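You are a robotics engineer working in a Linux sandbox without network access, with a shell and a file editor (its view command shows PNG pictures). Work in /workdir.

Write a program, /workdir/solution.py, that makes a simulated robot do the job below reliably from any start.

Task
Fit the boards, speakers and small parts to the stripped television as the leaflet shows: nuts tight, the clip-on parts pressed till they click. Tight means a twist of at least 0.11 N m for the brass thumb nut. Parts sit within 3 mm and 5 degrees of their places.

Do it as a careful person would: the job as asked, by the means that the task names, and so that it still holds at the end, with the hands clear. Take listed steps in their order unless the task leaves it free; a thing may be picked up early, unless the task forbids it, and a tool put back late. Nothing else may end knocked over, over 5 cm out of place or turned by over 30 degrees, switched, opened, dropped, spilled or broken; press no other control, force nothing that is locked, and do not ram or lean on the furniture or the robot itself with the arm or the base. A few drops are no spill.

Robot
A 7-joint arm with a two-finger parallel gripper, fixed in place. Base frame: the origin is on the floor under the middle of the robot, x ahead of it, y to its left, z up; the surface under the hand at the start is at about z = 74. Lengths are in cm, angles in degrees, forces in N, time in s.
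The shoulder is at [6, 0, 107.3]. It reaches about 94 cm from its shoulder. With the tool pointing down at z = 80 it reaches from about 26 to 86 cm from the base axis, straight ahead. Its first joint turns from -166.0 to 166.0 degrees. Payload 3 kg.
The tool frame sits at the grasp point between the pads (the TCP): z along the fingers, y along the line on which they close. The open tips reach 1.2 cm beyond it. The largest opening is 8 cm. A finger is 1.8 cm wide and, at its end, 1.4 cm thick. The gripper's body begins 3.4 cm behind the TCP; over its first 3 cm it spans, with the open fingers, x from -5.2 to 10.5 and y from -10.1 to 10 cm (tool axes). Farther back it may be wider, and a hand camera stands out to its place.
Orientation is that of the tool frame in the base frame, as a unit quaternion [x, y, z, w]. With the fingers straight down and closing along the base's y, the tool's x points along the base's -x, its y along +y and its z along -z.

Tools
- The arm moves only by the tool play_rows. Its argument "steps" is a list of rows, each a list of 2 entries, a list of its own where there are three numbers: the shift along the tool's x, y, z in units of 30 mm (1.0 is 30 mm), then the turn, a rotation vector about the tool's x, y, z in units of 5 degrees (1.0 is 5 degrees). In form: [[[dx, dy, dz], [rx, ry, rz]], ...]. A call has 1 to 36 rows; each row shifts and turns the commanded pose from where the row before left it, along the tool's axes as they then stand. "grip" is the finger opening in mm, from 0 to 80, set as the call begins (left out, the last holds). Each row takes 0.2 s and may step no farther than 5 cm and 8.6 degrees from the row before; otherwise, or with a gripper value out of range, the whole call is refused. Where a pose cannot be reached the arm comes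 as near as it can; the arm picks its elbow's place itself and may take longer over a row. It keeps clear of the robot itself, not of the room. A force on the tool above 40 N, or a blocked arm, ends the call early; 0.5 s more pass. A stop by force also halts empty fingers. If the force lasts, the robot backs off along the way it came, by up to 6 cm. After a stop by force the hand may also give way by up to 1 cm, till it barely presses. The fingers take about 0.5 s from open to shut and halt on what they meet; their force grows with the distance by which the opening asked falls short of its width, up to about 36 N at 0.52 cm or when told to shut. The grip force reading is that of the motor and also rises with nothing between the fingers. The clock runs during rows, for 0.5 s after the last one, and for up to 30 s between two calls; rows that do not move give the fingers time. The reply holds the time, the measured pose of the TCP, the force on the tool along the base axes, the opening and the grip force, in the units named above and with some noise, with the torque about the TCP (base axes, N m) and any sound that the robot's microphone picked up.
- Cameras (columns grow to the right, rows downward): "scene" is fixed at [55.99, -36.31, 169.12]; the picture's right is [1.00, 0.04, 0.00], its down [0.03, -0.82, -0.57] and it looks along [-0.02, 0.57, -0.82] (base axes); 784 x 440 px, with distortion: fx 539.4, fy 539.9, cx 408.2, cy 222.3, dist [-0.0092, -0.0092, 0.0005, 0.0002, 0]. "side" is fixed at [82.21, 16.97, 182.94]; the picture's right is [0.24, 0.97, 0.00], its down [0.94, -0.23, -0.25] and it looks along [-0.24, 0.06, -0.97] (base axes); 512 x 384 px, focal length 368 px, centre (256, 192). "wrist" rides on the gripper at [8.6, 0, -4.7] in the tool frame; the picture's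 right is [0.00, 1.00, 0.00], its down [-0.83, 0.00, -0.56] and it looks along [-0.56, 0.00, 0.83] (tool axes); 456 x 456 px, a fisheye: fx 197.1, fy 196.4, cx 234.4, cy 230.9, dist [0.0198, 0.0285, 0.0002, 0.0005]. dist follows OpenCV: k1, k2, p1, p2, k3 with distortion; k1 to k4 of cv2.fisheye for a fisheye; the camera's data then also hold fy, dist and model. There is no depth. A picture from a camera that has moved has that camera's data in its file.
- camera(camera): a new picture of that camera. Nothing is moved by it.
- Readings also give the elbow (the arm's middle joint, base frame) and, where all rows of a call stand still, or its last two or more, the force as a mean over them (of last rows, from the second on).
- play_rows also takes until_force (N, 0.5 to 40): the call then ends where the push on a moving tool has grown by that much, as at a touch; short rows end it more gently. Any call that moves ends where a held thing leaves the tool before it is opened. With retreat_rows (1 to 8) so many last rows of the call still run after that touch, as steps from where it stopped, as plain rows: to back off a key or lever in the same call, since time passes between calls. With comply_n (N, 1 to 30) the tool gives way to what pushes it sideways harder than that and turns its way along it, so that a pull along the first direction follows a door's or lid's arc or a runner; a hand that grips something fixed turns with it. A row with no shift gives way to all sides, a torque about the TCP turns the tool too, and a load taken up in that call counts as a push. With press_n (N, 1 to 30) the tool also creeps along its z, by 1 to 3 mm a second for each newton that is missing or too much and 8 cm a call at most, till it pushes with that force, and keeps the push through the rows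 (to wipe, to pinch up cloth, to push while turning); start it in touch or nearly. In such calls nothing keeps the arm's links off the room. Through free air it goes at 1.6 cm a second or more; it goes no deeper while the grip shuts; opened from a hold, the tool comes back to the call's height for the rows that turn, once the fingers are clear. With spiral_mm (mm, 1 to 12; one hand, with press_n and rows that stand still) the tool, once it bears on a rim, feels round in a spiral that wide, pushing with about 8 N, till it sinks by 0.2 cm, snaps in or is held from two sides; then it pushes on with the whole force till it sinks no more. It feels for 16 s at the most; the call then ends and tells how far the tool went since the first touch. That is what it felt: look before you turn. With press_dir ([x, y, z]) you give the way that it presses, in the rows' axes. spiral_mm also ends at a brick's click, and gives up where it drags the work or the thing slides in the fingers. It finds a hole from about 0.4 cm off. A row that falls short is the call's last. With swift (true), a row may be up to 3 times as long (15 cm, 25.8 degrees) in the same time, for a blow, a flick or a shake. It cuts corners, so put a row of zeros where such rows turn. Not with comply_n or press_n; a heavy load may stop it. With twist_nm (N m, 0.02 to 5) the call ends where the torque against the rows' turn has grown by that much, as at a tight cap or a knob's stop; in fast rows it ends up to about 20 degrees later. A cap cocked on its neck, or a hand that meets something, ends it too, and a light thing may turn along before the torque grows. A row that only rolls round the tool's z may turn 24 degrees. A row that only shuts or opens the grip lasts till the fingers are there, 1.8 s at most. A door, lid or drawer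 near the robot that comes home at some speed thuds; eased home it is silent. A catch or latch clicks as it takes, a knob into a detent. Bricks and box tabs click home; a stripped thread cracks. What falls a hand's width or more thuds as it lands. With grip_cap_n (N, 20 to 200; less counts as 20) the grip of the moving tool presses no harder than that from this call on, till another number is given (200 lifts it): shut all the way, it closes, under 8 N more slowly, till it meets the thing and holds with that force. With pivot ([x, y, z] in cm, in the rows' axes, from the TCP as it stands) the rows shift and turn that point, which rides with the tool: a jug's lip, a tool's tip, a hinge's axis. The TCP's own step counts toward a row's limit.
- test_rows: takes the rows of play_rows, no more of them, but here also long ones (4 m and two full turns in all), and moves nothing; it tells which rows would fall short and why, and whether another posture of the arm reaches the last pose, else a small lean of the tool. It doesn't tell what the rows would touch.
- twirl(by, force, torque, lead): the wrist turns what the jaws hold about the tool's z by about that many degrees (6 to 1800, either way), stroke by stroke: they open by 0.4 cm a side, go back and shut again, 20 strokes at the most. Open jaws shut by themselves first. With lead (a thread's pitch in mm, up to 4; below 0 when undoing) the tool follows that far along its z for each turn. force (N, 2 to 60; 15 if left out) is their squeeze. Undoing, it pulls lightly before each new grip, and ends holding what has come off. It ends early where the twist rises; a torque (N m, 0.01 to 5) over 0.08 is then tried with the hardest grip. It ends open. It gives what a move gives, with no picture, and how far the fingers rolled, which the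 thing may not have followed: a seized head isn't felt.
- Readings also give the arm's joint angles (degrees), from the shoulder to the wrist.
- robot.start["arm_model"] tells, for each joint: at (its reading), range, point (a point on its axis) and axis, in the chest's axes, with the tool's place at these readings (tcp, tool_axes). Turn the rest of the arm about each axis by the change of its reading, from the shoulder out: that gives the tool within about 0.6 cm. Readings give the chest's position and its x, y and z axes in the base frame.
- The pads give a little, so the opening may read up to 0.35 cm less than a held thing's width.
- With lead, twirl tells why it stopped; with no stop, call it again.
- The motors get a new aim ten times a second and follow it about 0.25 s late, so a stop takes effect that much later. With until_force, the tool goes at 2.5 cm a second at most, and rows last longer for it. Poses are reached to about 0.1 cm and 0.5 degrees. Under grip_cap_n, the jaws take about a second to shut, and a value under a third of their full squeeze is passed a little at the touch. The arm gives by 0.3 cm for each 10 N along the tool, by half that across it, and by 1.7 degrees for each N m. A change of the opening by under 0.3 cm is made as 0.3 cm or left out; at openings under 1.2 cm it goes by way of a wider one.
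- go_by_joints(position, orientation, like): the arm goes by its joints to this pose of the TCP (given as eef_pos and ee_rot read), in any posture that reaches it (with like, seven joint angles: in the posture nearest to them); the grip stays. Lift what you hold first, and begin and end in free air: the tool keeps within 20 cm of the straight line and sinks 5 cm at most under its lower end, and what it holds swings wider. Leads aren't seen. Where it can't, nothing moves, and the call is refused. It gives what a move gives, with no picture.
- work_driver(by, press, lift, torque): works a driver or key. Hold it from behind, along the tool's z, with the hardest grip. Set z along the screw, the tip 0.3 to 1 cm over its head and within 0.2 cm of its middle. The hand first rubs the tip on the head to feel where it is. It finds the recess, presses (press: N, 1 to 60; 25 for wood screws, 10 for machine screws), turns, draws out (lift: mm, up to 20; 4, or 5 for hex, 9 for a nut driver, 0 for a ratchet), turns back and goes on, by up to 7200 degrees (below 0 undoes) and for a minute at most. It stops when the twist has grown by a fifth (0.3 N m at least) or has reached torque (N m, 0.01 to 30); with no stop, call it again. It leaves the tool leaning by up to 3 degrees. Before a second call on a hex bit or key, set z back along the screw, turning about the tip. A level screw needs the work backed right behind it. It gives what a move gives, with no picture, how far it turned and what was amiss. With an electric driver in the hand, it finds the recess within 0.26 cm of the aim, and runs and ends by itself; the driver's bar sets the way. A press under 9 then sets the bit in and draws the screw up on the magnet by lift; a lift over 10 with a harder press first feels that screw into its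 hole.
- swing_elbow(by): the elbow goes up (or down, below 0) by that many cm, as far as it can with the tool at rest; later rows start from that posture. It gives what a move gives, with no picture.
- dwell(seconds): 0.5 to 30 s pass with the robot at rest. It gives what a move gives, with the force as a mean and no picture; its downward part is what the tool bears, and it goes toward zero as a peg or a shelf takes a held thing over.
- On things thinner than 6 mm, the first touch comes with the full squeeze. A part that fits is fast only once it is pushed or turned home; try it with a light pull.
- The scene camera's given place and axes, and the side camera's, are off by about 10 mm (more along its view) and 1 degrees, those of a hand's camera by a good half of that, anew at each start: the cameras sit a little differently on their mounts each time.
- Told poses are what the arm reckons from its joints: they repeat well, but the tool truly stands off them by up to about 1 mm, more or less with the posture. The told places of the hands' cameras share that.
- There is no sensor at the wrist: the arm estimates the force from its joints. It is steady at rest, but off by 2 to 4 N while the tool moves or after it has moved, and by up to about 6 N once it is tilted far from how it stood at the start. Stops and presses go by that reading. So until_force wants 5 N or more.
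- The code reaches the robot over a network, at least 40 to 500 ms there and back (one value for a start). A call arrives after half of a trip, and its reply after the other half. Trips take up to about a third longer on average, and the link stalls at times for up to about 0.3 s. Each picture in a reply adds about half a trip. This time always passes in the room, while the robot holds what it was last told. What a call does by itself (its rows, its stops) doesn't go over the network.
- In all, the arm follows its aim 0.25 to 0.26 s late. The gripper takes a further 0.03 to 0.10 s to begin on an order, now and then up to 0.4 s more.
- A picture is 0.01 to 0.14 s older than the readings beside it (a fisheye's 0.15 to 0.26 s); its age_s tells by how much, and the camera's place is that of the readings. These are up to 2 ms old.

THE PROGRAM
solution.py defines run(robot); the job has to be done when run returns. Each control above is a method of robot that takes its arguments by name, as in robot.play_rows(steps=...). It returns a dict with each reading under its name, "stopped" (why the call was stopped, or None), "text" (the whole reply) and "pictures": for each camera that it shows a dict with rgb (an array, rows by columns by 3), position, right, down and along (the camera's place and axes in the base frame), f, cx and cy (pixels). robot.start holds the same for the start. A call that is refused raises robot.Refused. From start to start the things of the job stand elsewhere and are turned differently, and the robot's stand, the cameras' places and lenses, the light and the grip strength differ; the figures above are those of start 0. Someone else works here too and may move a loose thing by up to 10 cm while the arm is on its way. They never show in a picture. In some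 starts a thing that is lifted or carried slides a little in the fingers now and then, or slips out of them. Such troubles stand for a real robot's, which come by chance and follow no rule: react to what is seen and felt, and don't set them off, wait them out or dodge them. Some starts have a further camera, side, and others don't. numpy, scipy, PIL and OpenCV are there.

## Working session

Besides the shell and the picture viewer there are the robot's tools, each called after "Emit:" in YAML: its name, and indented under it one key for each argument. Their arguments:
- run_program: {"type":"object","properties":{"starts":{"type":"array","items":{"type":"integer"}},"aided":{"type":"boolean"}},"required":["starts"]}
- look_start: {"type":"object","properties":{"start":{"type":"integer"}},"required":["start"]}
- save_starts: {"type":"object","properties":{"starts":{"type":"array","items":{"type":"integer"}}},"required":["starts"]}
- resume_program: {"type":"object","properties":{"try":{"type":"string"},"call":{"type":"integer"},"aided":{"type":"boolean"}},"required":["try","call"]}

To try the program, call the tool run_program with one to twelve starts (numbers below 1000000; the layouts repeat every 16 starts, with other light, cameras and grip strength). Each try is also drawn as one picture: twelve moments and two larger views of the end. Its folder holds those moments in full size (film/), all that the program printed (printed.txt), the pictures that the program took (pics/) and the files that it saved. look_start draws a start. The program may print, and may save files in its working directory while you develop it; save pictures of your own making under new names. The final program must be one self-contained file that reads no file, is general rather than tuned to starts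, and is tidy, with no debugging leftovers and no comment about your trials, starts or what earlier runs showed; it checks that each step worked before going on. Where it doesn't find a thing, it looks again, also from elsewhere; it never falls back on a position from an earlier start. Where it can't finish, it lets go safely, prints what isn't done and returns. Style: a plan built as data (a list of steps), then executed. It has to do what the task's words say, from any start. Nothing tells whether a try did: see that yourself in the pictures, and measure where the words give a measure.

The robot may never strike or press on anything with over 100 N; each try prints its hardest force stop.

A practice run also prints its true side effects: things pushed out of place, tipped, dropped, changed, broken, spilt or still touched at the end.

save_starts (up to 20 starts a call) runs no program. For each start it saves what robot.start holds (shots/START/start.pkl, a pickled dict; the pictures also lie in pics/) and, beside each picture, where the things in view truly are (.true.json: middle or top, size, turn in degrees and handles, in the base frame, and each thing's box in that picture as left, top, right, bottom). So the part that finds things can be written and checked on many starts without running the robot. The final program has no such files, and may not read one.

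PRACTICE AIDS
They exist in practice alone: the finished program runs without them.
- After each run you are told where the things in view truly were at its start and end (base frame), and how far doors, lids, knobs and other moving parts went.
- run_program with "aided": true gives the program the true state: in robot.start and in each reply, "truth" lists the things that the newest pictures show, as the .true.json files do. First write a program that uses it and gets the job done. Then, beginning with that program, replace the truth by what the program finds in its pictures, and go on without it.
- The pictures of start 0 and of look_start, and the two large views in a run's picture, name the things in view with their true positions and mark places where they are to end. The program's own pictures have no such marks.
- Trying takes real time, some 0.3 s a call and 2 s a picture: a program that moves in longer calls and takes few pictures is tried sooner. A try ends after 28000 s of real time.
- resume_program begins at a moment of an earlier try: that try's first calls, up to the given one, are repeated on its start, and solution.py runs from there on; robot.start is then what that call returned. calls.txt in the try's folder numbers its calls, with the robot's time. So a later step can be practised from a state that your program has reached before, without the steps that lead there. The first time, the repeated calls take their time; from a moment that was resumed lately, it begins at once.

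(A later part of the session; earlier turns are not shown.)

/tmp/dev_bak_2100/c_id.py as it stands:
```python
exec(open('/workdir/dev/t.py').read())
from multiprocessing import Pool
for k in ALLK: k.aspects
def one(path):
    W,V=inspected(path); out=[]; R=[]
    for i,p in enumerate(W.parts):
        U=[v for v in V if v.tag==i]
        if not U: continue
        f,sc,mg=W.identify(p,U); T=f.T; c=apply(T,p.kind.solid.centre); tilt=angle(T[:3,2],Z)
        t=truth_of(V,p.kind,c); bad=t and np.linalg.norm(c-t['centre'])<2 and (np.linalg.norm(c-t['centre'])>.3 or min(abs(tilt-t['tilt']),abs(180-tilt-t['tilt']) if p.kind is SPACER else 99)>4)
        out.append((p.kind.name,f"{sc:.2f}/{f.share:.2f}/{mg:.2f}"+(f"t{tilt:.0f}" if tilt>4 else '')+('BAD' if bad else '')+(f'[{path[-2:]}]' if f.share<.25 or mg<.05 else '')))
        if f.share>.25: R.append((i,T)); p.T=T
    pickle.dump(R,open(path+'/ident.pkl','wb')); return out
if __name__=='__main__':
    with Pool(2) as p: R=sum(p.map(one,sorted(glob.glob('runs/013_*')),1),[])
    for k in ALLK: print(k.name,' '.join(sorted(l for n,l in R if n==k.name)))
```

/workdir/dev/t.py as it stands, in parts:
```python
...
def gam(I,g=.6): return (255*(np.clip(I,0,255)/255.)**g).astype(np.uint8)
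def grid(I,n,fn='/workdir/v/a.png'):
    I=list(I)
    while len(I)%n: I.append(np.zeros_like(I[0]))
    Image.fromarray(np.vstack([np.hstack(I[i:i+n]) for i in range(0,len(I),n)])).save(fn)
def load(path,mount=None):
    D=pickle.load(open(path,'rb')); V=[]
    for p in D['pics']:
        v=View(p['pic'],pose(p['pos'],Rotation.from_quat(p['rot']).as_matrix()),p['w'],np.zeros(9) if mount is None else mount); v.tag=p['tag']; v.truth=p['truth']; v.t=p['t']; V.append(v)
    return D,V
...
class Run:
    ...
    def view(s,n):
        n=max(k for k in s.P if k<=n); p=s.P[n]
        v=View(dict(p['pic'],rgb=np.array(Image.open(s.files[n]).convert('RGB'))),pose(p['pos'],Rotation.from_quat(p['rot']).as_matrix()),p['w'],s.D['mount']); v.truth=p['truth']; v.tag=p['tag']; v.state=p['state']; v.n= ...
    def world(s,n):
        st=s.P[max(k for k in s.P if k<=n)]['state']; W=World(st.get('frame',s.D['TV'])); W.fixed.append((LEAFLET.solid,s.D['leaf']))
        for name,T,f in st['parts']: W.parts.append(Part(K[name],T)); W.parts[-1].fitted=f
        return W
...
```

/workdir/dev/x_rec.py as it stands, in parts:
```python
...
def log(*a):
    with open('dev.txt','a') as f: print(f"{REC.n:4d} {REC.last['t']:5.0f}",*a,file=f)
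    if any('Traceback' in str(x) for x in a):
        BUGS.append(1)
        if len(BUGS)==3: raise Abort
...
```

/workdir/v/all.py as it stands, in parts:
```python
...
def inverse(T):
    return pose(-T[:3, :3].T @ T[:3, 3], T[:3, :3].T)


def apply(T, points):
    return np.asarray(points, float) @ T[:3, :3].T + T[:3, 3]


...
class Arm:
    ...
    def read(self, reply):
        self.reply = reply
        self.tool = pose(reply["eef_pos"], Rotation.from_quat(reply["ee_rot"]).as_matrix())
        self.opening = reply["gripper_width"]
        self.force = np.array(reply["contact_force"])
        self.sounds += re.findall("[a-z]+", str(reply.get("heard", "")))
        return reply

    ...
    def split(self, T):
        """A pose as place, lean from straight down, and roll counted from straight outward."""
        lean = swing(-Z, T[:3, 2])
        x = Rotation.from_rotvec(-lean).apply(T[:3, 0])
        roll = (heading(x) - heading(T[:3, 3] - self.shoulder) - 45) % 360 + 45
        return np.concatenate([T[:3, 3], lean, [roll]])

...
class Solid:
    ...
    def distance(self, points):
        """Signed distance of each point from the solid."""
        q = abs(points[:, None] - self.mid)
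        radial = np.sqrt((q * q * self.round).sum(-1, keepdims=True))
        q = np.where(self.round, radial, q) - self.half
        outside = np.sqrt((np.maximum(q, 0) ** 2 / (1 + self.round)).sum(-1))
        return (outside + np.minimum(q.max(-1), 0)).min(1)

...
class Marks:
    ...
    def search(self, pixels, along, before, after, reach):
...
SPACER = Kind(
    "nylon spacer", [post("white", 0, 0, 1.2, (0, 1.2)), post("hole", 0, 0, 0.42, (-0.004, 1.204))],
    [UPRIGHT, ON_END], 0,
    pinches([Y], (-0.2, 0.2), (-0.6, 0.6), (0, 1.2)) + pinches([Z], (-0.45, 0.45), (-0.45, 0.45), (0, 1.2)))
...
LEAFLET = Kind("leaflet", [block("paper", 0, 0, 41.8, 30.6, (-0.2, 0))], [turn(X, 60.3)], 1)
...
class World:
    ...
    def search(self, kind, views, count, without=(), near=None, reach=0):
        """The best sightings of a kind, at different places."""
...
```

```bash
cd /workdir/dev; cat lg.py t.py c_id.py; ls ../runs | tail -20; python lg.py 023_start12 -1 4 'identify|trouble|==|FAIL|shut' | cut -c1-170 | head -120
```

```text
"lg.py run [from step [to step]] : compact dev log"
import sys,re,glob
for d in sorted(glob.glob('/workdir/runs/'+sys.argv[1])):
    s=open(d+'/dev.txt').read()
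    s=re.sub(r'\n(eef_pos|ee_rot|contact_force|mean force|moment|gripper_width|finger_force|joint angles|elbow|chest \w+):.*','',s)
    s=re.sub(r'\n(fingers rolled|strokes|stopped|sound\w*)',r' \1',s)
    s=re.sub(r'"joints allow[^\]]*\],? ?','',s); s=re.sub(r"'stopped in row \d+': (\"[^\"]*\"|'[^']*'),? ?",'',s); s=re.sub(r"'mean force': \[[^\]]*\],? ?",'',s)
    s=s.replace(": the force on the tool changed by as much as was asked; the commanded pose now lies on the row's line, as far along as the tool got",'').replace('stopped in row','stop').replace('{}','').replace('the twist at the wrist rose to the torque asked for','TORQUE')
    s=s.replace(': it sank and bears again, or is held from two sides; the commanded pose is now the measured one',' SANK').replace("'the tool went since the first touch':",'went').replace("{'spiral_mm': 3}",'sp'); s=re.sub(r"'stops so far': '[^']*',? ?",'',s).replace('{}','')
    s=re.sub(r': the (twist|torque)[^{(\n]*',' TW ',s)
    s=re.sub(r' +',' ',s).replace('[ ','[').replace(' ]',']').replace('-0. ','0 ').replace('0. ','0 ').replace(' 0.',' .').replace('-0.','-.').replace('[0.','[.')
    a=int(sys.argv[2]) if len(sys.argv)>2 else 0; b=int(sys.argv[3]) if len(sys.argv)>3 else 99; k=-1; pat=sys.argv[4] if len(sys.argv)>4 else ''
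    print('#',d.split('/')[-1])
    for l in s.splitlines():
        m=re.match(r' ?\d+ \d+ == (\d+)',l)
        if m: k=int(m[1])
        if a<=k<=b and (m or re.search(pat,l)): print(l.strip()[:300])
import sys,glob,pickle,time
src=''.join(open(f).read() for f in sorted(glob.glob('/workdir/dev/m[0-9]*_*.py')))
exec(compile(src,'/workdir/v/all.py','exec')); open('/workdir/v/all.py','w').write(src)
from PIL import Image
np.set_printoptions(precision=3,suppress=True,linewidth=170)
def gam(I,g=.6): return (255*(np.clip(I,0,255)/255.)**g).astype(np.uint8)
def grid(I,n,fn='/workdir/v/a.png'):
    I=list(I)
    while len(I)%n: I.append(np.zeros_like(I[0]))
    Image.fromarray(np.vstack([np.hstack(I[i:i+n]) for i in range(0,len(I),n)])).save(fn)
def load(path,mount=None):
    D=pickle.load(open(path,'rb')); V=[]
    for p in D['pics']:
        v=View(p['pic'],pose(p['pos'],Rotation.from_quat(p['rot']).as_matrix()),p['w'],np.zeros(9) if mount is None else mount); v.tag=p['tag']; v.truth=p['truth']; v.t=p['t']; V.append(v)
    return D,V
def survey(s): return load(f'/workdir/runs/00{7 if s<8 else 8}_start{s}/log.pkl')
def truths(V):
    return list({(t['name'],tuple(t['centre'])):t for v in V for t in v.truth or []}.values())
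def ortho(v,T,x0,x1,y0,y1,step):
    return cv2.remap(v.rgb,v.project(plane_grid(T,x0,x1,y0,y1,step)).astype(np.float32),None,cv2.INTER_CUBIC)[::-1].copy()
def load_old(path,mount=np.zeros(9)):
    V=[]
    for l in pickle.load(open(path,'rb')):
        v=View(l['pic'],pose(l['p'],l['R']),l['w'],mount); v.tag=l['tag']; V.append(v)
    return V
def rule(img,x0,y1,step,every=1):
    "draws a cm grid on an ortho picture"
    img=img.copy(); h,w=img.shape[:2]; ov=img.copy()
    for x in np.arange(math.ceil(x0),x0+w*step,every):
        c=int(round((x-x0)/step)); ov[:,c:c+1]=(0,255,255); cv2.putText(img,f'{x:g}',(c+2,12),0,.42,(255,255,0),1)
    for y in np.arange(math.floor(y1),y1-h*step,-every):
        r=int(round((y1-y)/step))-1; ov[r:r+1]=(0,255,255); cv2.putText(img,f'{y:g}',(2,r-2),0,.42,(255,255,0),1)
    return cv2.addWeighted(img,.8,ov,.2,0)
def crop(v,P,half,n=300):
    z=unit(P-v.eye); x=np.cross(z,Z); x=unit(x) if np.linalg.norm(x)>.25 else unit(-v.T[:3,0]-z*(-v.T[:3,0]@z)); y=np.cross(z,x)
    g=np.linspace(-half,half,n); Q=P+g[None,:,None]*x+g[:,None,None]*y
    img=gam(cv2.remap(v.rgb,v.project(Q).astype(np.float32),None,cv2.INTER_CUBIC)); d=np.linalg.norm(P-v.eye)
    def to(W):
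        r=W-v.eye; k=d/(r@z); return np.stack([(r@x)*k,(r@y)*k],-1)/half*(n-1)/2+(n-1)/2
    return img,to
def overlay(v,solid,T,P=None,half=None,n=300,others=(),col=(255,0,255)):
    P=apply(T,(solid.low+solid.high)/2) if P is None else P
    half=half or np.linalg.norm(solid.high-solid.low)/2*1.05
    img,to=crop(v,P,half,n); m=Marks(v,solid,T,list(others),2,spacing=1.5)
    for q in to(apply(T,m.points)): cv2.circle(img,(int(q[0]*16),int(q[1]*16)),9,col,-1,cv2.LINE_AA,4)
    return img
def fit_dims(solid,items,reach=2.0,tol=.5,sig=.15):
    "items: (view,T,others). refits the ends of each piece"
    n=len(solid.pieces); H=np.zeros((n,6,6)); Ms=[]
    for v,T,o in items:
        m=Marks(v,solid,T,o,reach)
        if not len(m.points): continue
        W=apply(T,m.points); G=np.stack([((v.project(W+.001*T[:3,a])-v.project(W))*m.across).sum(1)/.001 for a in range(3)],1)
        t=(m.points-solid.mid[m.piece])/solid.half[m.piece]
        Ms.append((m.piece,np.hstack([G,G*t]),m.errors(T),m.weight))
    pc,J,e,w=(np.concatenate(a) for a in zip(*Ms)); out=[]
    for k,p in enumerate(solid.pieces):
        s=pc==k; B=np.eye(6)
        if p[2]>=0:
            a,b=[i+3 for i in range(3) if i!=p[2]]; B[b,a]=1; B=np.delete(B,b,1)
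        Jk=J[s]@B; x=np.zeros(B.shape[1])
        for _ in range(8):
            r=e[s]+Jk@x; ww=w[s]/(1+(r/tol)**2)**2
            x=x-np.linalg.solve(Jk.T@(Jk*ww[:,None])+np.eye(len(x))/sig**2,Jk.T@(ww*r)+x/sig**2)
        x=B@x; mid=solid.mid[k]+x[:3]; half=np.maximum(solid.half[k]+x[3:],.005)
        out.append((p[0],np.array([mid-half,mid+half]),p[2]))
    return Solid(out)
def dump(solid):
    for k,p in enumerate(solid.pieces):
        m,h=solid.mid[k],solid.half[k]
        print(f"{k:2d} {p[0]:8s}{'BOX' if p[2]<0 else 'cyl'} c({m[0]:.2f},{m[1]:.2f}) s({2*h[0]:.2f},{2*h[1]:.2f}) z({m[2]-h[2]:.2f},{m[2]+h[2]:.2f})")
def calib_dev(V,solid,T,mount,reaches=(10,6,3,2),intr=1):
    sp=np.array([.6,.6,.6,.012,.012,.012,.004*intr+1e-6,1.5*intr+1e-4,1.5*intr+1e-4, 2,2,.5,.002,.002,.05]); x=np.r_[mount,np.zeros(6)]
    for reach in reaches:
        for v in V: v.correct(x[:9])
        M=[Marks(v,solid,T@twist(x[9:]),[],reach,spacing=3) for v in V]
        def err(x):
            for v in V: v.correct(x[:9])
            Tx=T@twist(x[9:]); return np.concatenate([m.errors(Tx) for m in M])
        w=np.concatenate([m.weight for m in M]); x,cov=adjust(err,w,x,sp,reach/3)
    e=err(x); return x[:9],T@twist(x[9:]),np.median(abs(e[w>.5]))
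def joint_fit(make,P,sets,reach,tol,sig=.15,msig=None,psig=None,spacing=2.5,verbose=False):
    """make(P)->Solid; P dict of shape numbers; sets: dicts V,T,mount[,x0,others,z]. One linearisation."""
    names=list(P); S=make(P); n=len(names)
    dS=[]
    for k in names:
        S2=make({**P,k:P[k]+.01}); dS.append(np.hstack([S2.mid-S.mid,S2.half-S.half])/.01)
    dS=np.array(dS).reshape(n,len(S.mid),6)
    msig=np.array([.6,.6,.6,.012,.012,.012,.004,1.5,1.5]) if msig is None else np.array(msig)
    psig=np.array([2,2,.5,.002,.002,.05]) if psig is None else np.array(psig)
    N=n+15*len(sets); Js=[];es=[];ws=[]
    for i,q in enumerate(sets):
        T=q['T']
        for v in q['V']:
            v.correct(q['mount']); m=Marks(v,S,T,q.get('others',[]),reach,spacing)
            if not len(m.points): continue
            W=apply(T,m.points); p0=v.project(W); e=m.errors(T)
            G=np.stack([((v.project(W+.001*T[:3,a])-p0)*m.across).sum(1)/.001 for a in range(3)],1)
            t=(m.points-S.mid[m.piece])/S.half[m.piece]
            J=np.zeros((len(e),n+15)); J[:,:n]=np.einsum('ik,nik->in',np.hstack([G,G*t]),dS[:,m.piece])
            J[:,n:n+3]=G; J[:,n+3:n+6]=np.cross(m.points,G)
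            for a in range(9):
                d=np.eye(9)[a]*1e-4; v.correct(q['mount']+d); J[:,n+6+a]=(m.errors(T)-e)/1e-4
            v.correct(q['mount']); Js.append((i,J,e,m.weight))
    sp=np.concatenate([[sig.get(k,sig['*']) if isinstance(sig,dict) else sig for k in names]]+[np.r_[q.get('psig',psig),msig] for q in sets])
    x0=np.concatenate([np.zeros(n)]+[np.r_[np.zeros(6),q['mount'] if msig[0]>.01 else np.zeros(9)] for q in sets]); x=np.zeros(N)
    for _ in range(7):
        H=np.diag(1/sp**2); g=(x+x0)/sp**2; R=[]
        for i,J,e,w in Js:
            ix=np.r_[:n,n+15*i:n+15*i+15]; r=e+J@x[ix]; ww=w/(1+(r/tol)**2)**2; R.append(r[w>.5])
            H[np.ix_(ix,ix)]+=J.T@(J*ww[:,None]); g[ix]+=J.T@(ww*r)
        x=x-np.linalg.solve(H,g)
    sd=np.sqrt(np.diag(np.linalg.inv(H)))
    for i,q in enumerate(sets):
        y=x[n+15*i:n+15*i+15]; q['T']=q['T']@twist(y[:6]); q['mount']=q['mount']+y[6:]
        for v in q['V']: v.correct(q['mount'])
    P={k:P[k]+x[j] for j,k in enumerate(names)}
    if verbose: print('med',round(np.median(abs(np.concatenate(R))),3),' '.join(f'{k}={P[k]:.2f}'+('?' if sd[j]>.03 else '') for j,k in enumerate(names)))
    return P
def close0():
    P,Q=pickle.load(open('/workdir/v/tv2.pkl','rb')); return load_old('/workdir/runs/006_start0/log.pkl',Q[0][1]),Q[0][0]@pose((0,.26,0)),Q[0][1]
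def seeing(V,P,n=4,rmax=205):
    return sorted([v for v in V if np.linalg.norm(v.project(P)-v.c)<rmax and v.project(P)[1]<330],key=lambda v:np.linalg.norm(v.eye-P))[:n]
def calibrated(s):
    TV,mount=pickle.load(open('/workdir/v/cal16.pkl','rb'))[s]; D,V=survey(s)
    for v in V: v.correct(mount)
    return TV,V
KN={'nylon spacer':SPACER,'brass thumb nut':NUT,'green main board':MAIN_BOARD,'blue timing board':TIMING_BOARD,'black heat sink':HEAT_SINK,'brown supply board':SUPPLY_BOARD,'tin shield':SHIELD,'small speaker':SPEAKER,'white mains inlet':INLET}
def kind_of(name): return KN.get(name) or (SADDLE if 'saddle' in name else KEY_BLOCK if 'key' in name else SOCKET_PLATE if 'plate' in name else None)
def colour_stats(items,fn=None):
    "items: (view,scene)"
    C={}
    for v,scene in items:
        e=Evidence(v,scene,SPACER); px=np.stack(np.meshgrid(np.arange(0,456,2),np.arange(0,456,2)),-1)
        d,s,n,th=cast_scene([(hand_in_view(v.opening),v.tool)]+scene,v.eye,v.rays(px.reshape(-1,2)+0.)); s=s.reshape(228,228); th=th.reshape(228,228); up=n[:,2].reshape(228,228)>.6
        ok=(cv2.erode(s.astype(np.float32),np.ones((3,3)))==cv2.dilate(s.astype(np.float32),np.ones((3,3))))&in_picture(v,px)&(d.reshape(228,228)<32)&(th>0)
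        for k in np.unique(s[ok]):
            for t in np.unique(th[ok&(s==k)]):
                nm=next((q.name for q in ALLK if q.solid is scene[t-1][0]),'static')
                for u in (0,1):
                    c=e.colours[::2,::2][ok&(s==k)&(up==u)&(th==t)]
                    if len(c): C.setdefault((STUFFS[k],nm,u),[]).append(c[np.random.permutation(len(c))[:300]])
    for k in sorted(C):
        c=np.concatenate(C[k])
        if len(c)<40: continue
        m=np.median(c,0); o=c-m; b=o.mean(1); h=np.sqrt(((o-b[:,None])**2).sum(1))
        print(f'{k[0]:9s}{k[1]:14s}{"up" if k[2] else "side":5s}',len(c),(np.exp(m)-10).round(0),'b 5/95 %.2f %.2f  h50 %.3f h90 %.3f'%(*np.percentile(b,[5,95]),*np.percentile(h,[50,90])))
ALLK=[MAIN_BOARD,SUPPLY_BOARD,TIMING_BOARD,SHIELD,SPEAKER,SOCKET_PLATE,HEAT_SINK,KEY_BLOCK,INLET,SADDLE,NUT,SPACER]
COUNT={SPEAKER:2,SADDLE:2,NUT:4,SPACER:4}
K={k.name:k for k in ALLK}
def inspected(path):
    D=pickle.load(open(path+'/log.pkl','rb')); D,V=load(path+'/log.pkl',D['mount']); W=World(D['TV']); W.fixed.append((LEAFLET.solid,D['leaf']))
    W.parts=[Part(K[n],T) for n,T in D['parts']]
    return W,V
def truth_of(V,kind,P):
    tr=[t for v in V[::-1] for t in v.truth or [] if kind_of(t['name']) is kind]
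    return min(tr,key=lambda t:np.linalg.norm(np.array(t['centre'])-P)) if tr else None
def log(*a): pass
def err(*a): return ''
class Run:
    "a recorded try: R.view(n) is the picture of call n, R.world(n) the program's world then"
    def __init__(s,name):
        s.path='/workdir/runs/'+name; s.D=pickle.load(open(s.path+'/log.pkl','rb')); s.P={p['n']:p for p in s.D['pics']}
        s.files=dict(zip(s.P,sorted(glob.glob(s.path+'/pics/*_wrist.png'),key=lambda f:int(f.split('/')[-1].split('_')[0]))[1:]))
    def view(s,n):
        n=max(k for k in s.P if k<=n); p=s.P[n]
        v=View(dict(p['pic'],rgb=np.array(Image.open(s.files[n]).convert('RGB'))),pose(p['pos'],Rotation.from_quat(p['rot']).as_matrix()),p['w'],s.D['mount']); v.truth=p['truth']; v.tag=p['tag']; v.state=p['state']; v.n=n; return v
    def world(s,n):
        st=s.P[max(k for k in s.P if k<=n)]['state']; W=World(st.get('frame',s.D['TV'])); W.fixed.append((LEAFLET.solid,s.D['leaf']))
        for name,T,f in st['parts']: W.parts.append(Part(K[name],T)); W.parts[-1].fitted=f
        return W
    def text(s,n): return [r for r in s.D['replies'] if r[0]==n][0]
def first_views(name,count=11):
    "the calibration views of a try, its mount and its chassis"
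    path='/workdir/runs/'+name; D=pickle.load(open(path+'/log.pkl','rb'))
    if 'n' in D['pics'][0]: R=Run(name); V=[R.view(n) for n in sorted(R.P)[:count+2]]
    else: V=load(path+'/log.pkl',D['mount'])[1][:count+2]
    return V,D['mount'],D['TV']
import re,glob,sys,collections,numpy as np
T=collections.defaultdict(list); F=collections.defaultdict(list)
for d in sorted(sum((glob.glob('/workdir/runs/'+a) for a in sys.argv[1:]),[])):
    if d.endswith('020_start9'): continue
    for l in open(d+'/dev.txt'):
        m=re.match(r' *(\d+) +\d+ identify (.*?) (-?[\d.]+)/([\d.]+)/(-?[\d.]+) t(\d+)(/(\d+) e\[(.*)\])?',l)
        if not m: continue
        s=float(m[3])
        if s<.35: continue
        e=np.linalg.norm([float(x) for x in m[9].split()]) if m[9] else 0
        (T if e<1 else F)[m[2]].append((s,float(m[4]),d[-11:].split('/')[-1],int(m[1])))
for k in T:
    print(k,len(T[k]),'true low',[(a,b) for a,b,*_ in sorted(T[k])[:7]]); 
    if F[k]: print('    false',len(F[k]),sorted(F[k])[::-1][:30:2])
020_start6
020_start8
020_start9
021_start0
021_start5
021_start9
022_start0
022_start5
023_start0
023_start1
023_start11
023_start12
023_start13
023_start14
023_start15
023_start4
023_start5
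023_start7
023_start8
023_start9
# 023_start12
41 113 identify main board 1.12/0.41/0.40 t0/0 e[.1 -.1 .]
47 130 identify supply board 1.09/0.52/0.33 t0/0 e[.1 -.1 .1]
53 144 identify tin shield 1.27/0.47/1.27 t0/0 e[.1 -.1 .1]
59 162 identify speaker 1.27/0.48/0.28 t0/0 e[0 -.1 .1]
65 178 identify speaker 1.34/0.56/0.27 t1/0 e[0 0 .]
71 195 identify timing board 1.23/0.57/0.73 t0/0 e[.1 0 .2]
77 212 identify heat sink 1.23/0.59/0.56 t0/0 e[0 0 .]
83 226 identify socket plate 1.20/0.58/1.20 t0
90 244 identify key block 1.26/0.62/0.24 t2
96 260 identify mains inlet 1.38/0.64/0.11 t92/90 e[.1 0 .1]
96 260 == 0 nylon spacer 512
102 283 identify nylon spacer 1.36/0.62/0.45 t1/0 e[0 -.1 .]
108 296 shut 1.12 for 1.2 [.01 -.06 -.03 -.2 .1 -.2] 34.5
123 326 == 1 nylon spacer 590
129 339 identify nylon spacer 1.40/0.62/0.52 t0/0 e[0 0 .1]
135 352 shut 1.12 for 1.2 [.01 -.03 -.03 -.1 -.2 -.3] 34.5
150 384 == 2 nylon spacer 654
156 398 identify nylon spacer 1.15/0.54/0.39 t0/0 e[0 0 .1]
162 411 shut 1.12 for 1.2 [0 .07 .04 -.2 .1 .3] 34.0
178 444 == 3 nylon spacer 747
184 461 identify nylon spacer .59/0.25/0.06 t87/0 e[-10.7 30.3 -2.3]
194 486 identify nylon spacer .59/0.26/0.11 t84/0 e[-10.7 30.4 -2.2]
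200 499 identify nylon spacer .79/0.35/0.09 t87/0 e[-10.7 30.4 -2.2]
206 511 shut .0 for 1.2 [-.03 -.02 -.05 -.1 .2 .] 26.4
208 514 trouble the fingers did not shut on the nylon spacer as meant 2.41
215 529 identify nylon spacer .69/0.44/0.17 t97/0 e[-9.4 31.4 -2.2]
215 529 trouble there is no way to take the nylon spacer 7.99
222 543 identify nylon spacer .85/0.56/0.23 t93/0 e[-9.4 31.4 -2.4]
222 543 trouble there is no way to take the nylon spacer 7.99
229 566 identify nylon spacer .86/0.53/0.08 t88/0 e[-9.4 31.4 -2.6]
229 566 trouble there is no way to take the nylon spacer 7.99
236 583 identify nylon spacer .69/0.43/0.19 t84/0 e[-9.4 31.4 -2.3]
236 583 trouble there is no way to take the nylon spacer 7.99
243 606 identify nylon spacer .76/0.48/0.12 t85/0 e[-9.4 31.4 -2.2]
243 606 trouble there is no way to take the nylon spacer 7.99
250 624 identify nylon spacer .70/0.47/0.20 t84/0 e[-9.4 31.4 -2.3]
250 624 trouble there is no way to take the nylon spacer 7.99
257 648 identify nylon spacer .83/0.51/0.25 t83/0 e[-9.4 31.4 -2.3]
257 648 trouble there is no way to take the nylon spacer 7.99
258 652 FAIL there is no way to take the nylon spacer
```

```bash
cd /workdir/dev; export OMP_NUM_THREADS=1 OPENBLAS_NUM_THREADS=1; cat > c_q.py <<'E'
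exec(open('/workdir/dev/t.py').read())
for s in (0,1,4,5,7,8,9,11,12,13,14,15):
    R=Run(f'023_start{s}'); L=R.D['leaf']; F=R.D['TV']
    loc=inverse(F)@L
    n=[k for k in sorted(R.P) if R.P[k]['tag']!=''][0]
    W=R.world(n)
    low=apply(loc,[(-20.9,-15.3,0),(20.9,-15.3,0)])
    d=[(round(float(LEAFLET.solid.distance(apply(inverse(L),[p.centre]))[0]),1),p.kind.name,apply(inverse(F),p.centre).round(1)) for p in W.parts if p.T is not None]
    print(s,low.round(1).tolist(),sorted(d,key=lambda x:x[0])[:2])
R=Run('023_start12')
for n in (184,200,215,229):
    W=R.world(n+1); L=R.D['leaf']
    for p in W.parts:
        if p.kind is SPACER and not p.fitted and p.T is not None: print(n,apply(inverse(L),p.centre),apply(inverse(W.frame),p.centre))
E
python c_q.py
```

```text
0 [[-21.3, 15.5, -1.9], [20.5, 13.3, -1.9]] [(12.8, 'main board', array([31.5,  7.3,  0.4])), (18.3, 'supply board', array([-38. ,   8.6,   0.8]))]
1 [[-24.3, 17.5, -1.9], [17.5, 15.3, -1.9]] [(9.7, 'cable saddle', array([24.3,  8.5, -1. ])), (12.9, 'tin shield', array([-26.3,   4.9,  -0.6]))]
4 [[-12.5, 13.3, -1.9], [29.1, 17.6, -1.9]] [(12.3, 'main board', array([40.1, 12.6, -0.2])), (20.9, 'cable saddle', array([25.2, -3.8, -1.1]))]
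5 [[-11.0, 13.3, -1.9], [30.6, 17.6, -1.9]] [(6.8, 'cable saddle', array([23.8, 10.2, -1. ])), (17.2, 'heat sink', array([25.9, -0.1, -0.8]))]
7 [[-24.3, 16.5, -1.9], [17.5, 14.3, -1.9]] [(10.1, 'supply board', array([-28.9,   7.8,   0.3])), (16.2, 'heat sink', array([26. ,  0.6, -0.8]))]
8 [[-23.1, 16.6, -1.9], [18.5, 12.3, -1.9]] [(17.9, 'tin shield', array([-28.6,  -0.3,  -0.6])), (20.4, 'main board', array([37.9,  6.2,  0.3]))]
9 [[-15.2, 13.3, -1.9], [25.1, 24.1, -1.9]] [(15.7, 'main board', array([36.1, 13.1, -0.1])), (17.7, 'mains inlet', array([-29.3,   2.7,  -0.7]))]
11 [[-21.3, 16.5, -1.9], [20.5, 14.3, -1.9]] [(9.5, 'heat sink', array([24.6,  5.8, -0.8])), (11.7, 'supply board', array([-29.7,   8.8,   0.4]))]
12 [[-26.1, 20.6, -1.9], [15.5, 16.3, -1.9]] [(1.2, 'nylon spacer', array([-24.7,  19.3,  -1.8])), (14.8, 'supply board', array([-35.7,   9.7,   0.7]))]
13 [[-22.0, 21.9, -1.9], [18.9, 13.2, -1.9]] [(5.7, 'cable saddle', array([23.4,  9.9, -1. ])), (10.4, 'key block', array([-23.7,  11.7,  -0.6]))]
14 [[-24.6, 16.6, -1.9], [17.0, 12.3, -1.9]] [(14.5, 'supply board', array([-35. ,   6.9,   0.7])), (18.9, 'tin shield', array([-31.1,  -1. ,  -0.6]))]
15 [[-25.8, 15.5, -1.9], [16.0, 13.3, -1.9]] [(11.9, 'tin shield', array([-28.4,   3.9,  -0.6])), (15.2, 'main board', array([31.2, 14.7, -0.4]))]
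184 [-19.421 -15.766   1.097] [-24.682  19.303  -1.751]
200 [-18.684 -15.782   1.004] [-23.942  19.298  -1.811]
215 [-19.842 -15.713   1.15 ] [-25.103  19.327  -1.679]
229 [-19.809 -15.034  -0.412] [-24.893  21.008  -1.863]
```

```bash
cd /workdir/dev; python lg.py 023_start15 17 19 | cut -c1-190 | head -90;  python lg.py 023_start15 9 9 | cut -c1-220
```

```text
# 023_start15
752 2026 == 17 cable saddle 3251
758 2039 identify cable saddle 1.06/0.51/0.16 t1
760 2046 pick axX o2.7 G[0 0 2.6] sl0 tilt1 c1.46 share .55 moved [-.01 .03 .01]
763 2050 blocked .5610721855306507 [.8 .7 .8]
764 2051 trouble the fingers met something on their way to the cable saddle 2.72
772 2064 identify cable saddle 1.06/0.53/0.32 t0
774 2070 pick axX o2.7 G[0 0 2.6] sl0 tilt0 c1.48 share .55 moved [.02 0 .03]
777 2075 blocked .5043348185921569 [-.1 .6 1.7]
778 2076 trouble the fingers met something on their way to the cable saddle 2.7
785 2087 identify cable saddle 1.06/0.54/0.31 t0
787 2094 pick axX o2.7 G[0 -.6 2.5] sl22 tilt22 c3.31 share .41 moved [0 .02 .02]
790 2098 blocked .5082804882419037 [1.4 1. -.3]
791 2099 trouble the fingers met something on their way to the cable saddle 2.72
798 2110 identify cable saddle 1.07/0.51/0.25 t1
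800 2117 pick axX o2.7 G[0 .6 2.5] sl22 tilt22 c3.49 share .38 moved [.01 -.01 .]
803 2121 blocked .5215411836197908 [1.4 1. .9]
804 2122 trouble the fingers met something on their way to the cable saddle 2.73
811 2133 identify cable saddle 1.06/0.54/0.35 t1
813 2140 pick axX o2.7 G[0 0 2.6] sl0 tilt1 c4.37 share .53 moved [0 -.01 .01]
817 2146 shut 2.11 for 2.18 [-.03 -.03 .03 -.2 .2 -.2] 35.3
820 2153 held .53>0.53 [-.04 0 -.1 0 1.5 .] t1
820 2153 tv .61 [0 .04 .] [.27 -.22 .6]
823 2156 over [.05 .06 .76] .4
824 2158 down [.02 -.04 .33] F[0 1. .] w2.11 stop 7
825 2164 spiral [-.01 -.11 .12] F[-1. 1. 1.] w2.11 stop 10 SANK {went [-.03, -.08, .04], }
826 2167 press 12 [38.58 30.89 79.] F[-3. 1. 13.] w2.11
827 2170 press 18 [38.57 30.95 78.92] F[-3. 0 18.] w2.11 {'heard': 'snap'}
829 2172 open [-.2 .5 -.3] ['snap']
834 2181 tv .56 [.01 -.02 -.] [.29 -.23 .6]
834 2181 check .39/0.60 [0 -.02 -.11 -.2 -.6 -.4] t1 ['snap']
834 2181 == 18 cable saddle 3455
840 2195 identify cable saddle 1.15/0.53/0.46 t99
842 2201 pick axX o3.0 G[0 -1.3 1.2] sl68 tilt31 c2.22 share .57 moved [.01 -.02 .01]
846 2207 shut 2.15 for 2.18 [-.01 .01 -.04 0 .3 -.5] 34.8
849 2220 set down .02 [.7 0 2.3]
850 2221 open [.7 -.4 .6] ['snap']
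857 2236 identify cable saddle 1.18/0.55/0.28 t0
859 2242 pick axX o3.0 G[0 -.2 1.8] sl0 tilt0 c0.33 share .56 moved [.01 -.03 .04]
863 2247 shut 2.15 for 2.18 [-.07 -.04 .01 -.2 .4 -.2] 35.0
866 2255 held .48>0.48 [.02 0 .01 -.1 1. .1] t1
866 2255 tv .51 [-.04 -.02 .01] [.28 -.28 .6]
869 2259 over [0 0 .63] .4
870 2261 down [0 .01 .1] F[-1. 2. 2.] w2.15 stop 8
871 2264 press 12 [44.41 27.64 78.27] F[-4. -1. 12.] w2.15
872 2266 press 18 [44.39 27.62 78.18] F[-6. -2. 19.] w2.15 {'heard': 'snap'}
874 2269 open [-.8 1.2 .5] ['snap']
879 2278 tv .56 [.03 .02 .03] [.28 -.24 .6]
879 2278 check .40/0.58 [0 .02 -.05 1.7 -.7 -.] t2 ['snap']
879 2278 == 19 key block 3583
885 2290 identify key block 1.30/0.66/0.19 t1
887 2296 pick axY o2.7 G[0 0 2.1] sl0 tilt1 c-.05 share .66 moved [.01 -.01 .03]
891 2303 shut 1.51 for 1.52 [.05 .1 .01 -.4 -.1 -.] 35.2
894 2310 held .54>0.54 [.03 -.01 -.09 .4 -.3 -.4] t1
894 2310 tv .47 [.05 -.02 .04] [.34 -.23 .5]
897 2313 over [-.02 .07 .94] .65
898 2316 down [0 .07 .12] F[0 0 -2.] w1.51 stop 9 {'heard': 'snap', }
900 2318 open [0 1.1 .6] ['snap']
905 2326 tv .50 [-.04 -.01 .03] [.29 -.26 .7]
905 2326 check .65/0.70 [-.02 -.01 .05 -.5 .2 -.4] t1 ['snap']
# 023_start15
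445 1361 == 9 socket plate 2251
451 1373 identify socket plate 1.42/0.74/1.42 t0
453 1380 pick axX o1.6 G[0 0 2.8] sl0 tilt0 c-.17 share .68 moved [-.01 -.01 .02]
457 1385 shut .36 for .4 [0 .01 .07 .5 .2 -.1] 35.1
460 1391 held .59>0.69 [0 -.01 .41 -.1 -4.8 .2] t5
460 1391 tv .58 [0 .04 .06] [.06 -.08 -.2]
463 1394 over [0 -.01 2.03] 1.73
464 1396 down [.01 -.01 1.99] F[-1. 1. 3.] w0.31 stop 4
465 1404 spiral [.07 -.1 1.49] F[-1. 2. -.] w0.31 stop 10 SANK {went [.06, -.1, -.45], }
466 1412 spiral [-.16 -.06 1.47] F[1. 1. 1.] w0.31 stop 10 SANK {went [-.26, .04, .0], }
469 1416 held .74>0.74 [-.01 -.01 .07 .3 .2 .2] t0
469 1416 tv .54 [.01 -.01 .01] [.08 -.09 -.2]
472 1419 over [.05 .01 2.03] 1.73
473 1421 down [.05 0 1.72] F[0 1. 1.] w0.31 stop 6
474 1431 spiral [-.05 -.26 1.38] F[0 1. -2.] w0.31 stop 10 SANK {went [-.1, -.3, -.33], }
475 1446 spiral [-.8 -.84 1.41] F[-1. 0 10.] w0.31 {went [-.76, -.58, .04]}
478 1450 held .67>0.67 [0 .01 0 0 2. -.] t2
478 1450 tv .53 [.04 -.04 -.01] [.13 -.07 -.2]
481 1453 over [-.02 -.01 2.02] 1.73
482 1456 down [.03 .05 1.43] F[0 1. -.] w0.31 stop 9
483 1472 spiral [-1.05 -.54 1.38] F[10 1. 7.] w0.33 {went [-1.07, -.63, .01]}
484 1474 trouble the socket plate does not go into its place .31
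487 1479 set down 1.39 [-1.9 .3 2.5]
488 1481 open [-.5 .8 -.1] []
495 1495 identify socket plate 1.33/0.67/1.33 t0
497 1502 pick axX o1.6 G[0 0 2.8] sl0 tilt0 c-.17 share .80 moved [.03 .01 .]
501 1508 shut .36 for .4 [.02 0 -.04 -.3 .3 .3] 34.3
504 1513 held .86>0.86 [-.03 .01 .06 0 -.2 .] t0
504 1513 tv .57 [.02 .06 .05] [.11 -.06 -.1]
507 1517 over [-.03 .03 2.03] 1.73
508 1521 down [.01 .03 .03] F[-1. 1. 1.] w0.36 stop 20
509 1524 press 12 [61.77 18.29 79.31] F[-2. 0 11.] w0.36
510 1526 press 18 [61.74 18.26 79.23] F[-7. -2. 17.] w0.36 {'heard': 'snap'}
512 1529 open [-.3 .2 -.9] ['snap']
517 1537 tv .49 [.02 .02 .04] [.12 -.07 -.]
517 1537 check .56/0.65 [-.06 -.03 -.06 .6 .4 -.3] t1 ['snap']
```

```bash
cd /workdir/dev; cat > c_q.py <<'E'
import re,glob
for d in sorted(glob.glob('/workdir/runs/0[12][0-9]_*')):
    try: L=open(d+'/dev.txt').read().splitlines()
    except: continue
    kind=''
    for l in L:
        m=re.search(r'== \d+ (.*?) \d+',l)
        if m: kind=m[1]
        m=re.match(r' *(\d+) +\d+ held (\S+) \[(.*?)\] (.*)',l)
        if m:
            v=[float(x) for x in m[3].split()]
            if abs(v[2])>.25 or abs(v[0])>.25 or abs(v[4])>4: print(d[-11:],m[1],kind,m[2],v,m[4])
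        if 'slipped' in l: print(d[-11:],kind,l.strip())
        m=re.match(r' *(\d+) +\d+ set down (\S+)',l)
        if m and abs(float(m[2]))>.6: print(d[-11:],kind,l.strip())
E
python c_q.py | cut -c1-170
```

```text
/019_start4 165 nylon spacer 0.11>0.38 [-0.01, -0.02, -0.26, 0.0, 0.5, -0.0] t1/180 e[ 0.  -0.1  0.1]
/019_start6 thumb nut 545  1707 set down 2.16 [-2.2  2.3  9.3]
/019_start8 thumb nut 695  1992 trouble the thumb nut slipped out of the fingers 0.0
/019_start8 thumb nut 696  1992 FAIL the thumb nut slipped out of the fingers
/020_start3 402 socket plate 0.19>0.64 [-0.0, 0.03, 0.48, -1.4, -11.1, 0.3] t11
/020_start3 socket plate 428  1296 set down 1.06 [-2.7 -0.5  4.3]
/020_start4 main board 239   528 set down -0.62 [ 0.8 -1.4  1.2]
/020_start5 447 heat sink 0.23>0.46 [-0.02, 0.04, 0.3, -0.5, 1.0, -0.0] t1/2 e[-0.   0.1  0. ]
023_start11 582 supply board 0.22>0.43 [0.03, 0.04, 0.48, -0.2, 1.7, 0.1] t2/2 e[-0.  -0.1  0. ]
023_start13 148 nylon spacer 0.14>0.32 [-0.01, 0.02, -0.27, 0.0, 0.0, -0.0] t0/0 e[-0.  0.  0.]
023_start15 460 socket plate 0.59>0.69 [-0.0, -0.01, 0.41, -0.1, -4.8, 0.2] t5
023_start15 socket plate 487  1479 set down 1.39 [-1.9  0.3  2.5]
/023_start4 main board 252   594 set down -0.71 [1.9 0.2 2. ]
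/023_start9 main board 219   505 trouble the main board slipped out of the fingers 0.0
/023_start9 317 thumb nut 0.10>0.44 [0.03, 0.02, 0.32, -0.0, 0.8, -0.0] t1/0 e[ 0.  -0.1  0.1]
```

```bash
cd /workdir/dev; export OMP_NUM_THREADS=1 OPENBLAS_NUM_THREADS=1; cat > c_q.py <<'E'
exec(open('/workdir/dev/t.py').read())
R=Run('023_start15')
I=[]
for n in (460,469,478,504):
    v=R.view(n); print(n,v.opening,[t['name'] for t in v.truth or []][:30])
    I.append(cv2.resize(gam(v.rgb,.5)[60:456,174:294],None,fx=2.5,fy=2.5,interpolation=cv2.INTER_CUBIC))
R=Run('020_start3')
for n in (402,):
    v=R.view(n); I.append(cv2.resize(gam(v.rgb,.5)[60:456,174:294],None,fx=2.5,fy=2.5,interpolation=cv2.INTER_CUBIC))
grid(I,5)
E
python c_q.py; python lg.py 020_start3 9 9 | cut -c1-200
```

```text
460 0.31 ['nylon spacer', 'nylon spacer', 'nylon spacer', 'nylon spacer', 'green main board', 'blue timing board', 'brass thumb nut', 'brass thumb nut', 'brass thumb nut', 'brass thumb nut', 'black heat sink', 'brown supply board', 'tin shield', 'small speaker', 'small speaker', 'white mains inlet']
469 0.31 ['nylon spacer', 'nylon spacer', 'nylon spacer', 'nylon spacer', 'green main board', 'blue timing board', 'brass thumb nut', 'brass thumb nut', 'brass thumb nut', 'brass thumb nut', 'black heat sink', 'brown supply board', 'tin shield', 'small speaker', 'small speaker', 'white mains inlet']
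478 0.31 ['nylon spacer', 'nylon spacer', 'nylon spacer', 'nylon spacer', 'green main board', 'blue timing board', 'brass thumb nut', 'brass thumb nut', 'brass thumb nut', 'brass thumb nut', 'black heat sink', 'brown supply board', 'tin shield', 'small speaker', 'small speaker', 'white mains inlet']
504 0.36 ['nylon spacer', 'nylon spacer', 'nylon spacer', 'nylon spacer', 'green main board', 'blue timing board', 'brass thumb nut', 'brass thumb nut', 'brass thumb nut', 'brass thumb nut', 'black heat sink', 'brown supply board', 'tin shield', 'small speaker', 'small speaker', 'white mains inlet']
# 020_start3
387 1205 == 9 socket plate 2426
393 1217 identify socket plate 1.33/0.68/1.33 t1
395 1224 pick axX o1.6 G[0 0 2.8] sl0 tilt1 c-.16 share .68 moved [.06 .05 -.]
399 1230 shut .34 for .4 [.03 -.07 -.02 .2 -.2 .1] 33.5
402 1236 held .19>0.64 [0 .03 .48 -1.4 -11.1 .3] t11
402 1236 tv .53 [-.03 .04 .02] [.05 .02 .1]
405 1239 over [-.02 .03 2.01] 1.73
406 1241 down [0 .05 1.73] F[0 0 3.] w0.29 stop 6
407 1247 spiral [-.64 -.68 1.7] F[5. 6. 10.] w0.29 {went [-.64, -.75, .04]}
410 1251 held .67>0.67 [0 -.02 0 0 .7 -.1] t1
410 1251 tv .58 [-.01 -.02 -.03] [.05 .01 .1]
413 1254 over [.03 -.13 2.04] 1.73
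414 1255 down [-.05 -.07 1.79] F[-2. -1. 2.] w0.29 stop 4
415 1262 spiral [-.42 -.59 1.7] F[-1. 2. 3.] w0.29 stop 10 SANK {went [-.34, -.49, .07], }
418 1266 held .70>0.70 [0 .01 .04 0 -.7 -.1] t1
418 1266 tv .56 [.03 0 -.02] [.07 .03 .1]
421 1268 over [.04 -.13 2.03] 1.73
422 1270 down [.01 .01 1.67] F[-1. 1. 2.] w0.29 stop 5
423 1287 spiral [-.49 .13 1.57] F[-1. 1. 8.] w0.29 {went [-.47, .14, -.06]}
424 1289 trouble the socket plate does not go into its place .29
428 1296 set down 1.06 [-2.7 -.5 4.3]
429 1299 open [-.6 .9 .5] []
436 1312 identify socket plate 1.26/0.63/1.26 t0
438 1320 pick axX o1.6 G[0 0 2.8] sl0 tilt0 c-.17 share .72 moved [.01 .01 -.01]
442 1326 shut .36 for .4 [-.04 0 .01 -.2 .1 .2] 32.7
445 1331 held .83>0.83 [-.02 .01 -.11 -.2 -.6 .1] t1
445 1331 tv .54 [.01 0 .03] [.07 .04 .1]
448 1334 over [.02 -.06 2.01] 1.73
449 1338 down [-.01 -.05 .22] F[0 1. 3.] w0.36 stop 17
450 1341 press 12 [65.44 29.1 79.3] F[-4. 1. 12.] w0.36
451 1343 press 18 [65.4 29.1 79.2] F[-9. -2. 19.] w0.36 {'heard': 'snap'}
453 1346 open [.3 .6 2.4] ['snap']
458 1354 tv .47 [.03 0 .02] [.1 .02 .2]
458 1354 check .56 [-.08 -.04 -.08 1.9 .4 -.3] t2 ['snap']
```

View /workdir/v/a.png

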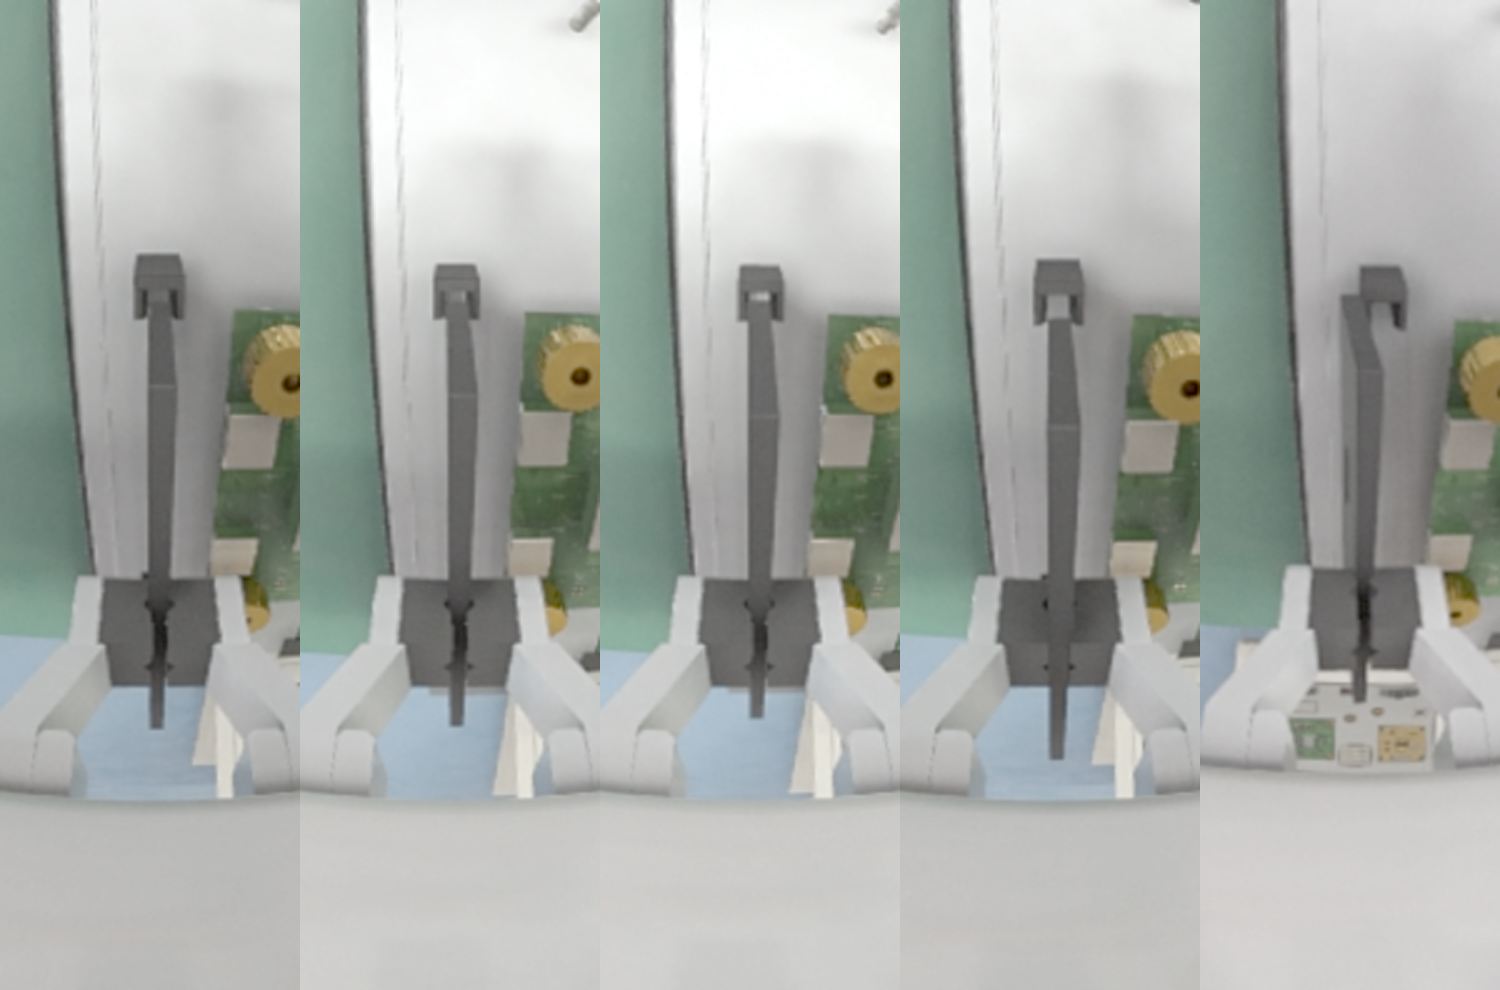

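```bash
cd /workdir/dev; export OMP_NUM_THREADS=1 OPENBLAS_NUM_THREADS=1; cat > c_q.py <<'E'
import re,glob,pickle,collections
H=collections.Counter()
for d in sorted(glob.glob('/workdir/runs/02[03]_*')):
    try: L=open(d+'/dev.txt').read().splitlines(); D=pickle.load(open(d+'/log.pkl','rb'))
    except Exception as e: print(d,e); continue
    W={r[0]:float(re.search(r'gripper_width: ([\d.]+)',r[4])[1]) for r in D['replies']}
    kind=''
    for i,l in enumerate(L):
        m=re.search(r'== \d+ (.*?) \d+',l)
        if m: kind=m[1]
        m=re.match(r' *(\d+) +\d+ shut (\S+)',l)
        if m:
            n=int(m[1]); e=next((int(x.split()[0]) for x in L[i+1:] if re.match(r' *\d+ +\d+ (over|set down|trouble|open)',x)),n)
            w=[W[k] for k in range(n,e+1) if k in W]
            dr=round(w[0]-min(w),2); H[dr]+=1
            if dr>.02: print(d[-11:],n,kind,w)
print(sorted(H.items()))
E
python c_q.py | cut -c1-170
```

```text
020_start10 694 timing board [0.79, 0.79, 0.0]
020_start10 804 speaker [2.56, 2.56, 0.0]
/020_start2 235 thumb nut [1.44, 1.44, 1.4, 1.4, 1.4, 1.4, 1.4]
/020_start2 460 mains inlet [2.73, 2.73, 2.69, 2.69, 2.69]
/020_start3 399 socket plate [0.34, 0.34, 0.29, 0.29, 0.29, 0.29]
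/020_start5 444 heat sink [2.31, 2.31, 2.27, 2.27, 2.27, 2.27]
/023_start1 404 thumb nut [1.5, 1.5, 1.47, 1.47, 1.47, 1.47]
023_start11 189 nylon spacer [1.09, 1.09, 1.06, 1.06, 1.06, 1.06]
023_start11 244 thumb nut [1.41, 1.41, 1.38, 1.38, 1.38, 1.38, 1.38]
023_start11 351 thumb nut [1.41, 1.41, 1.38, 1.38, 1.38, 1.38]
023_start11 579 supply board [2.75, 2.75, 2.72, 2.72, 2.72, 2.72]
023_start15 457 socket plate [0.36, 0.31, 0.31, 0.31, 0.31, 0.31]
023_start15 606 supply board [2.76, 2.76, 0.0]
/023_start8 284 thumb nut [1.48, 1.48, 1.44, 1.44, 1.44, 1.44, 1.44]
/023_start8 537 thumb nut [1.4, 1.4, 1.36, 1.36, 1.36, 1.36, 1.36]
/023_start9 218 main board [1.24, 0.0]
[(0.0, 434), (0.01, 10), (0.02, 12), (0.03, 5), (0.04, 5), (0.05, 2), (0.79, 1), (1.24, 1), (2.56, 1), (2.76, 1)]
```

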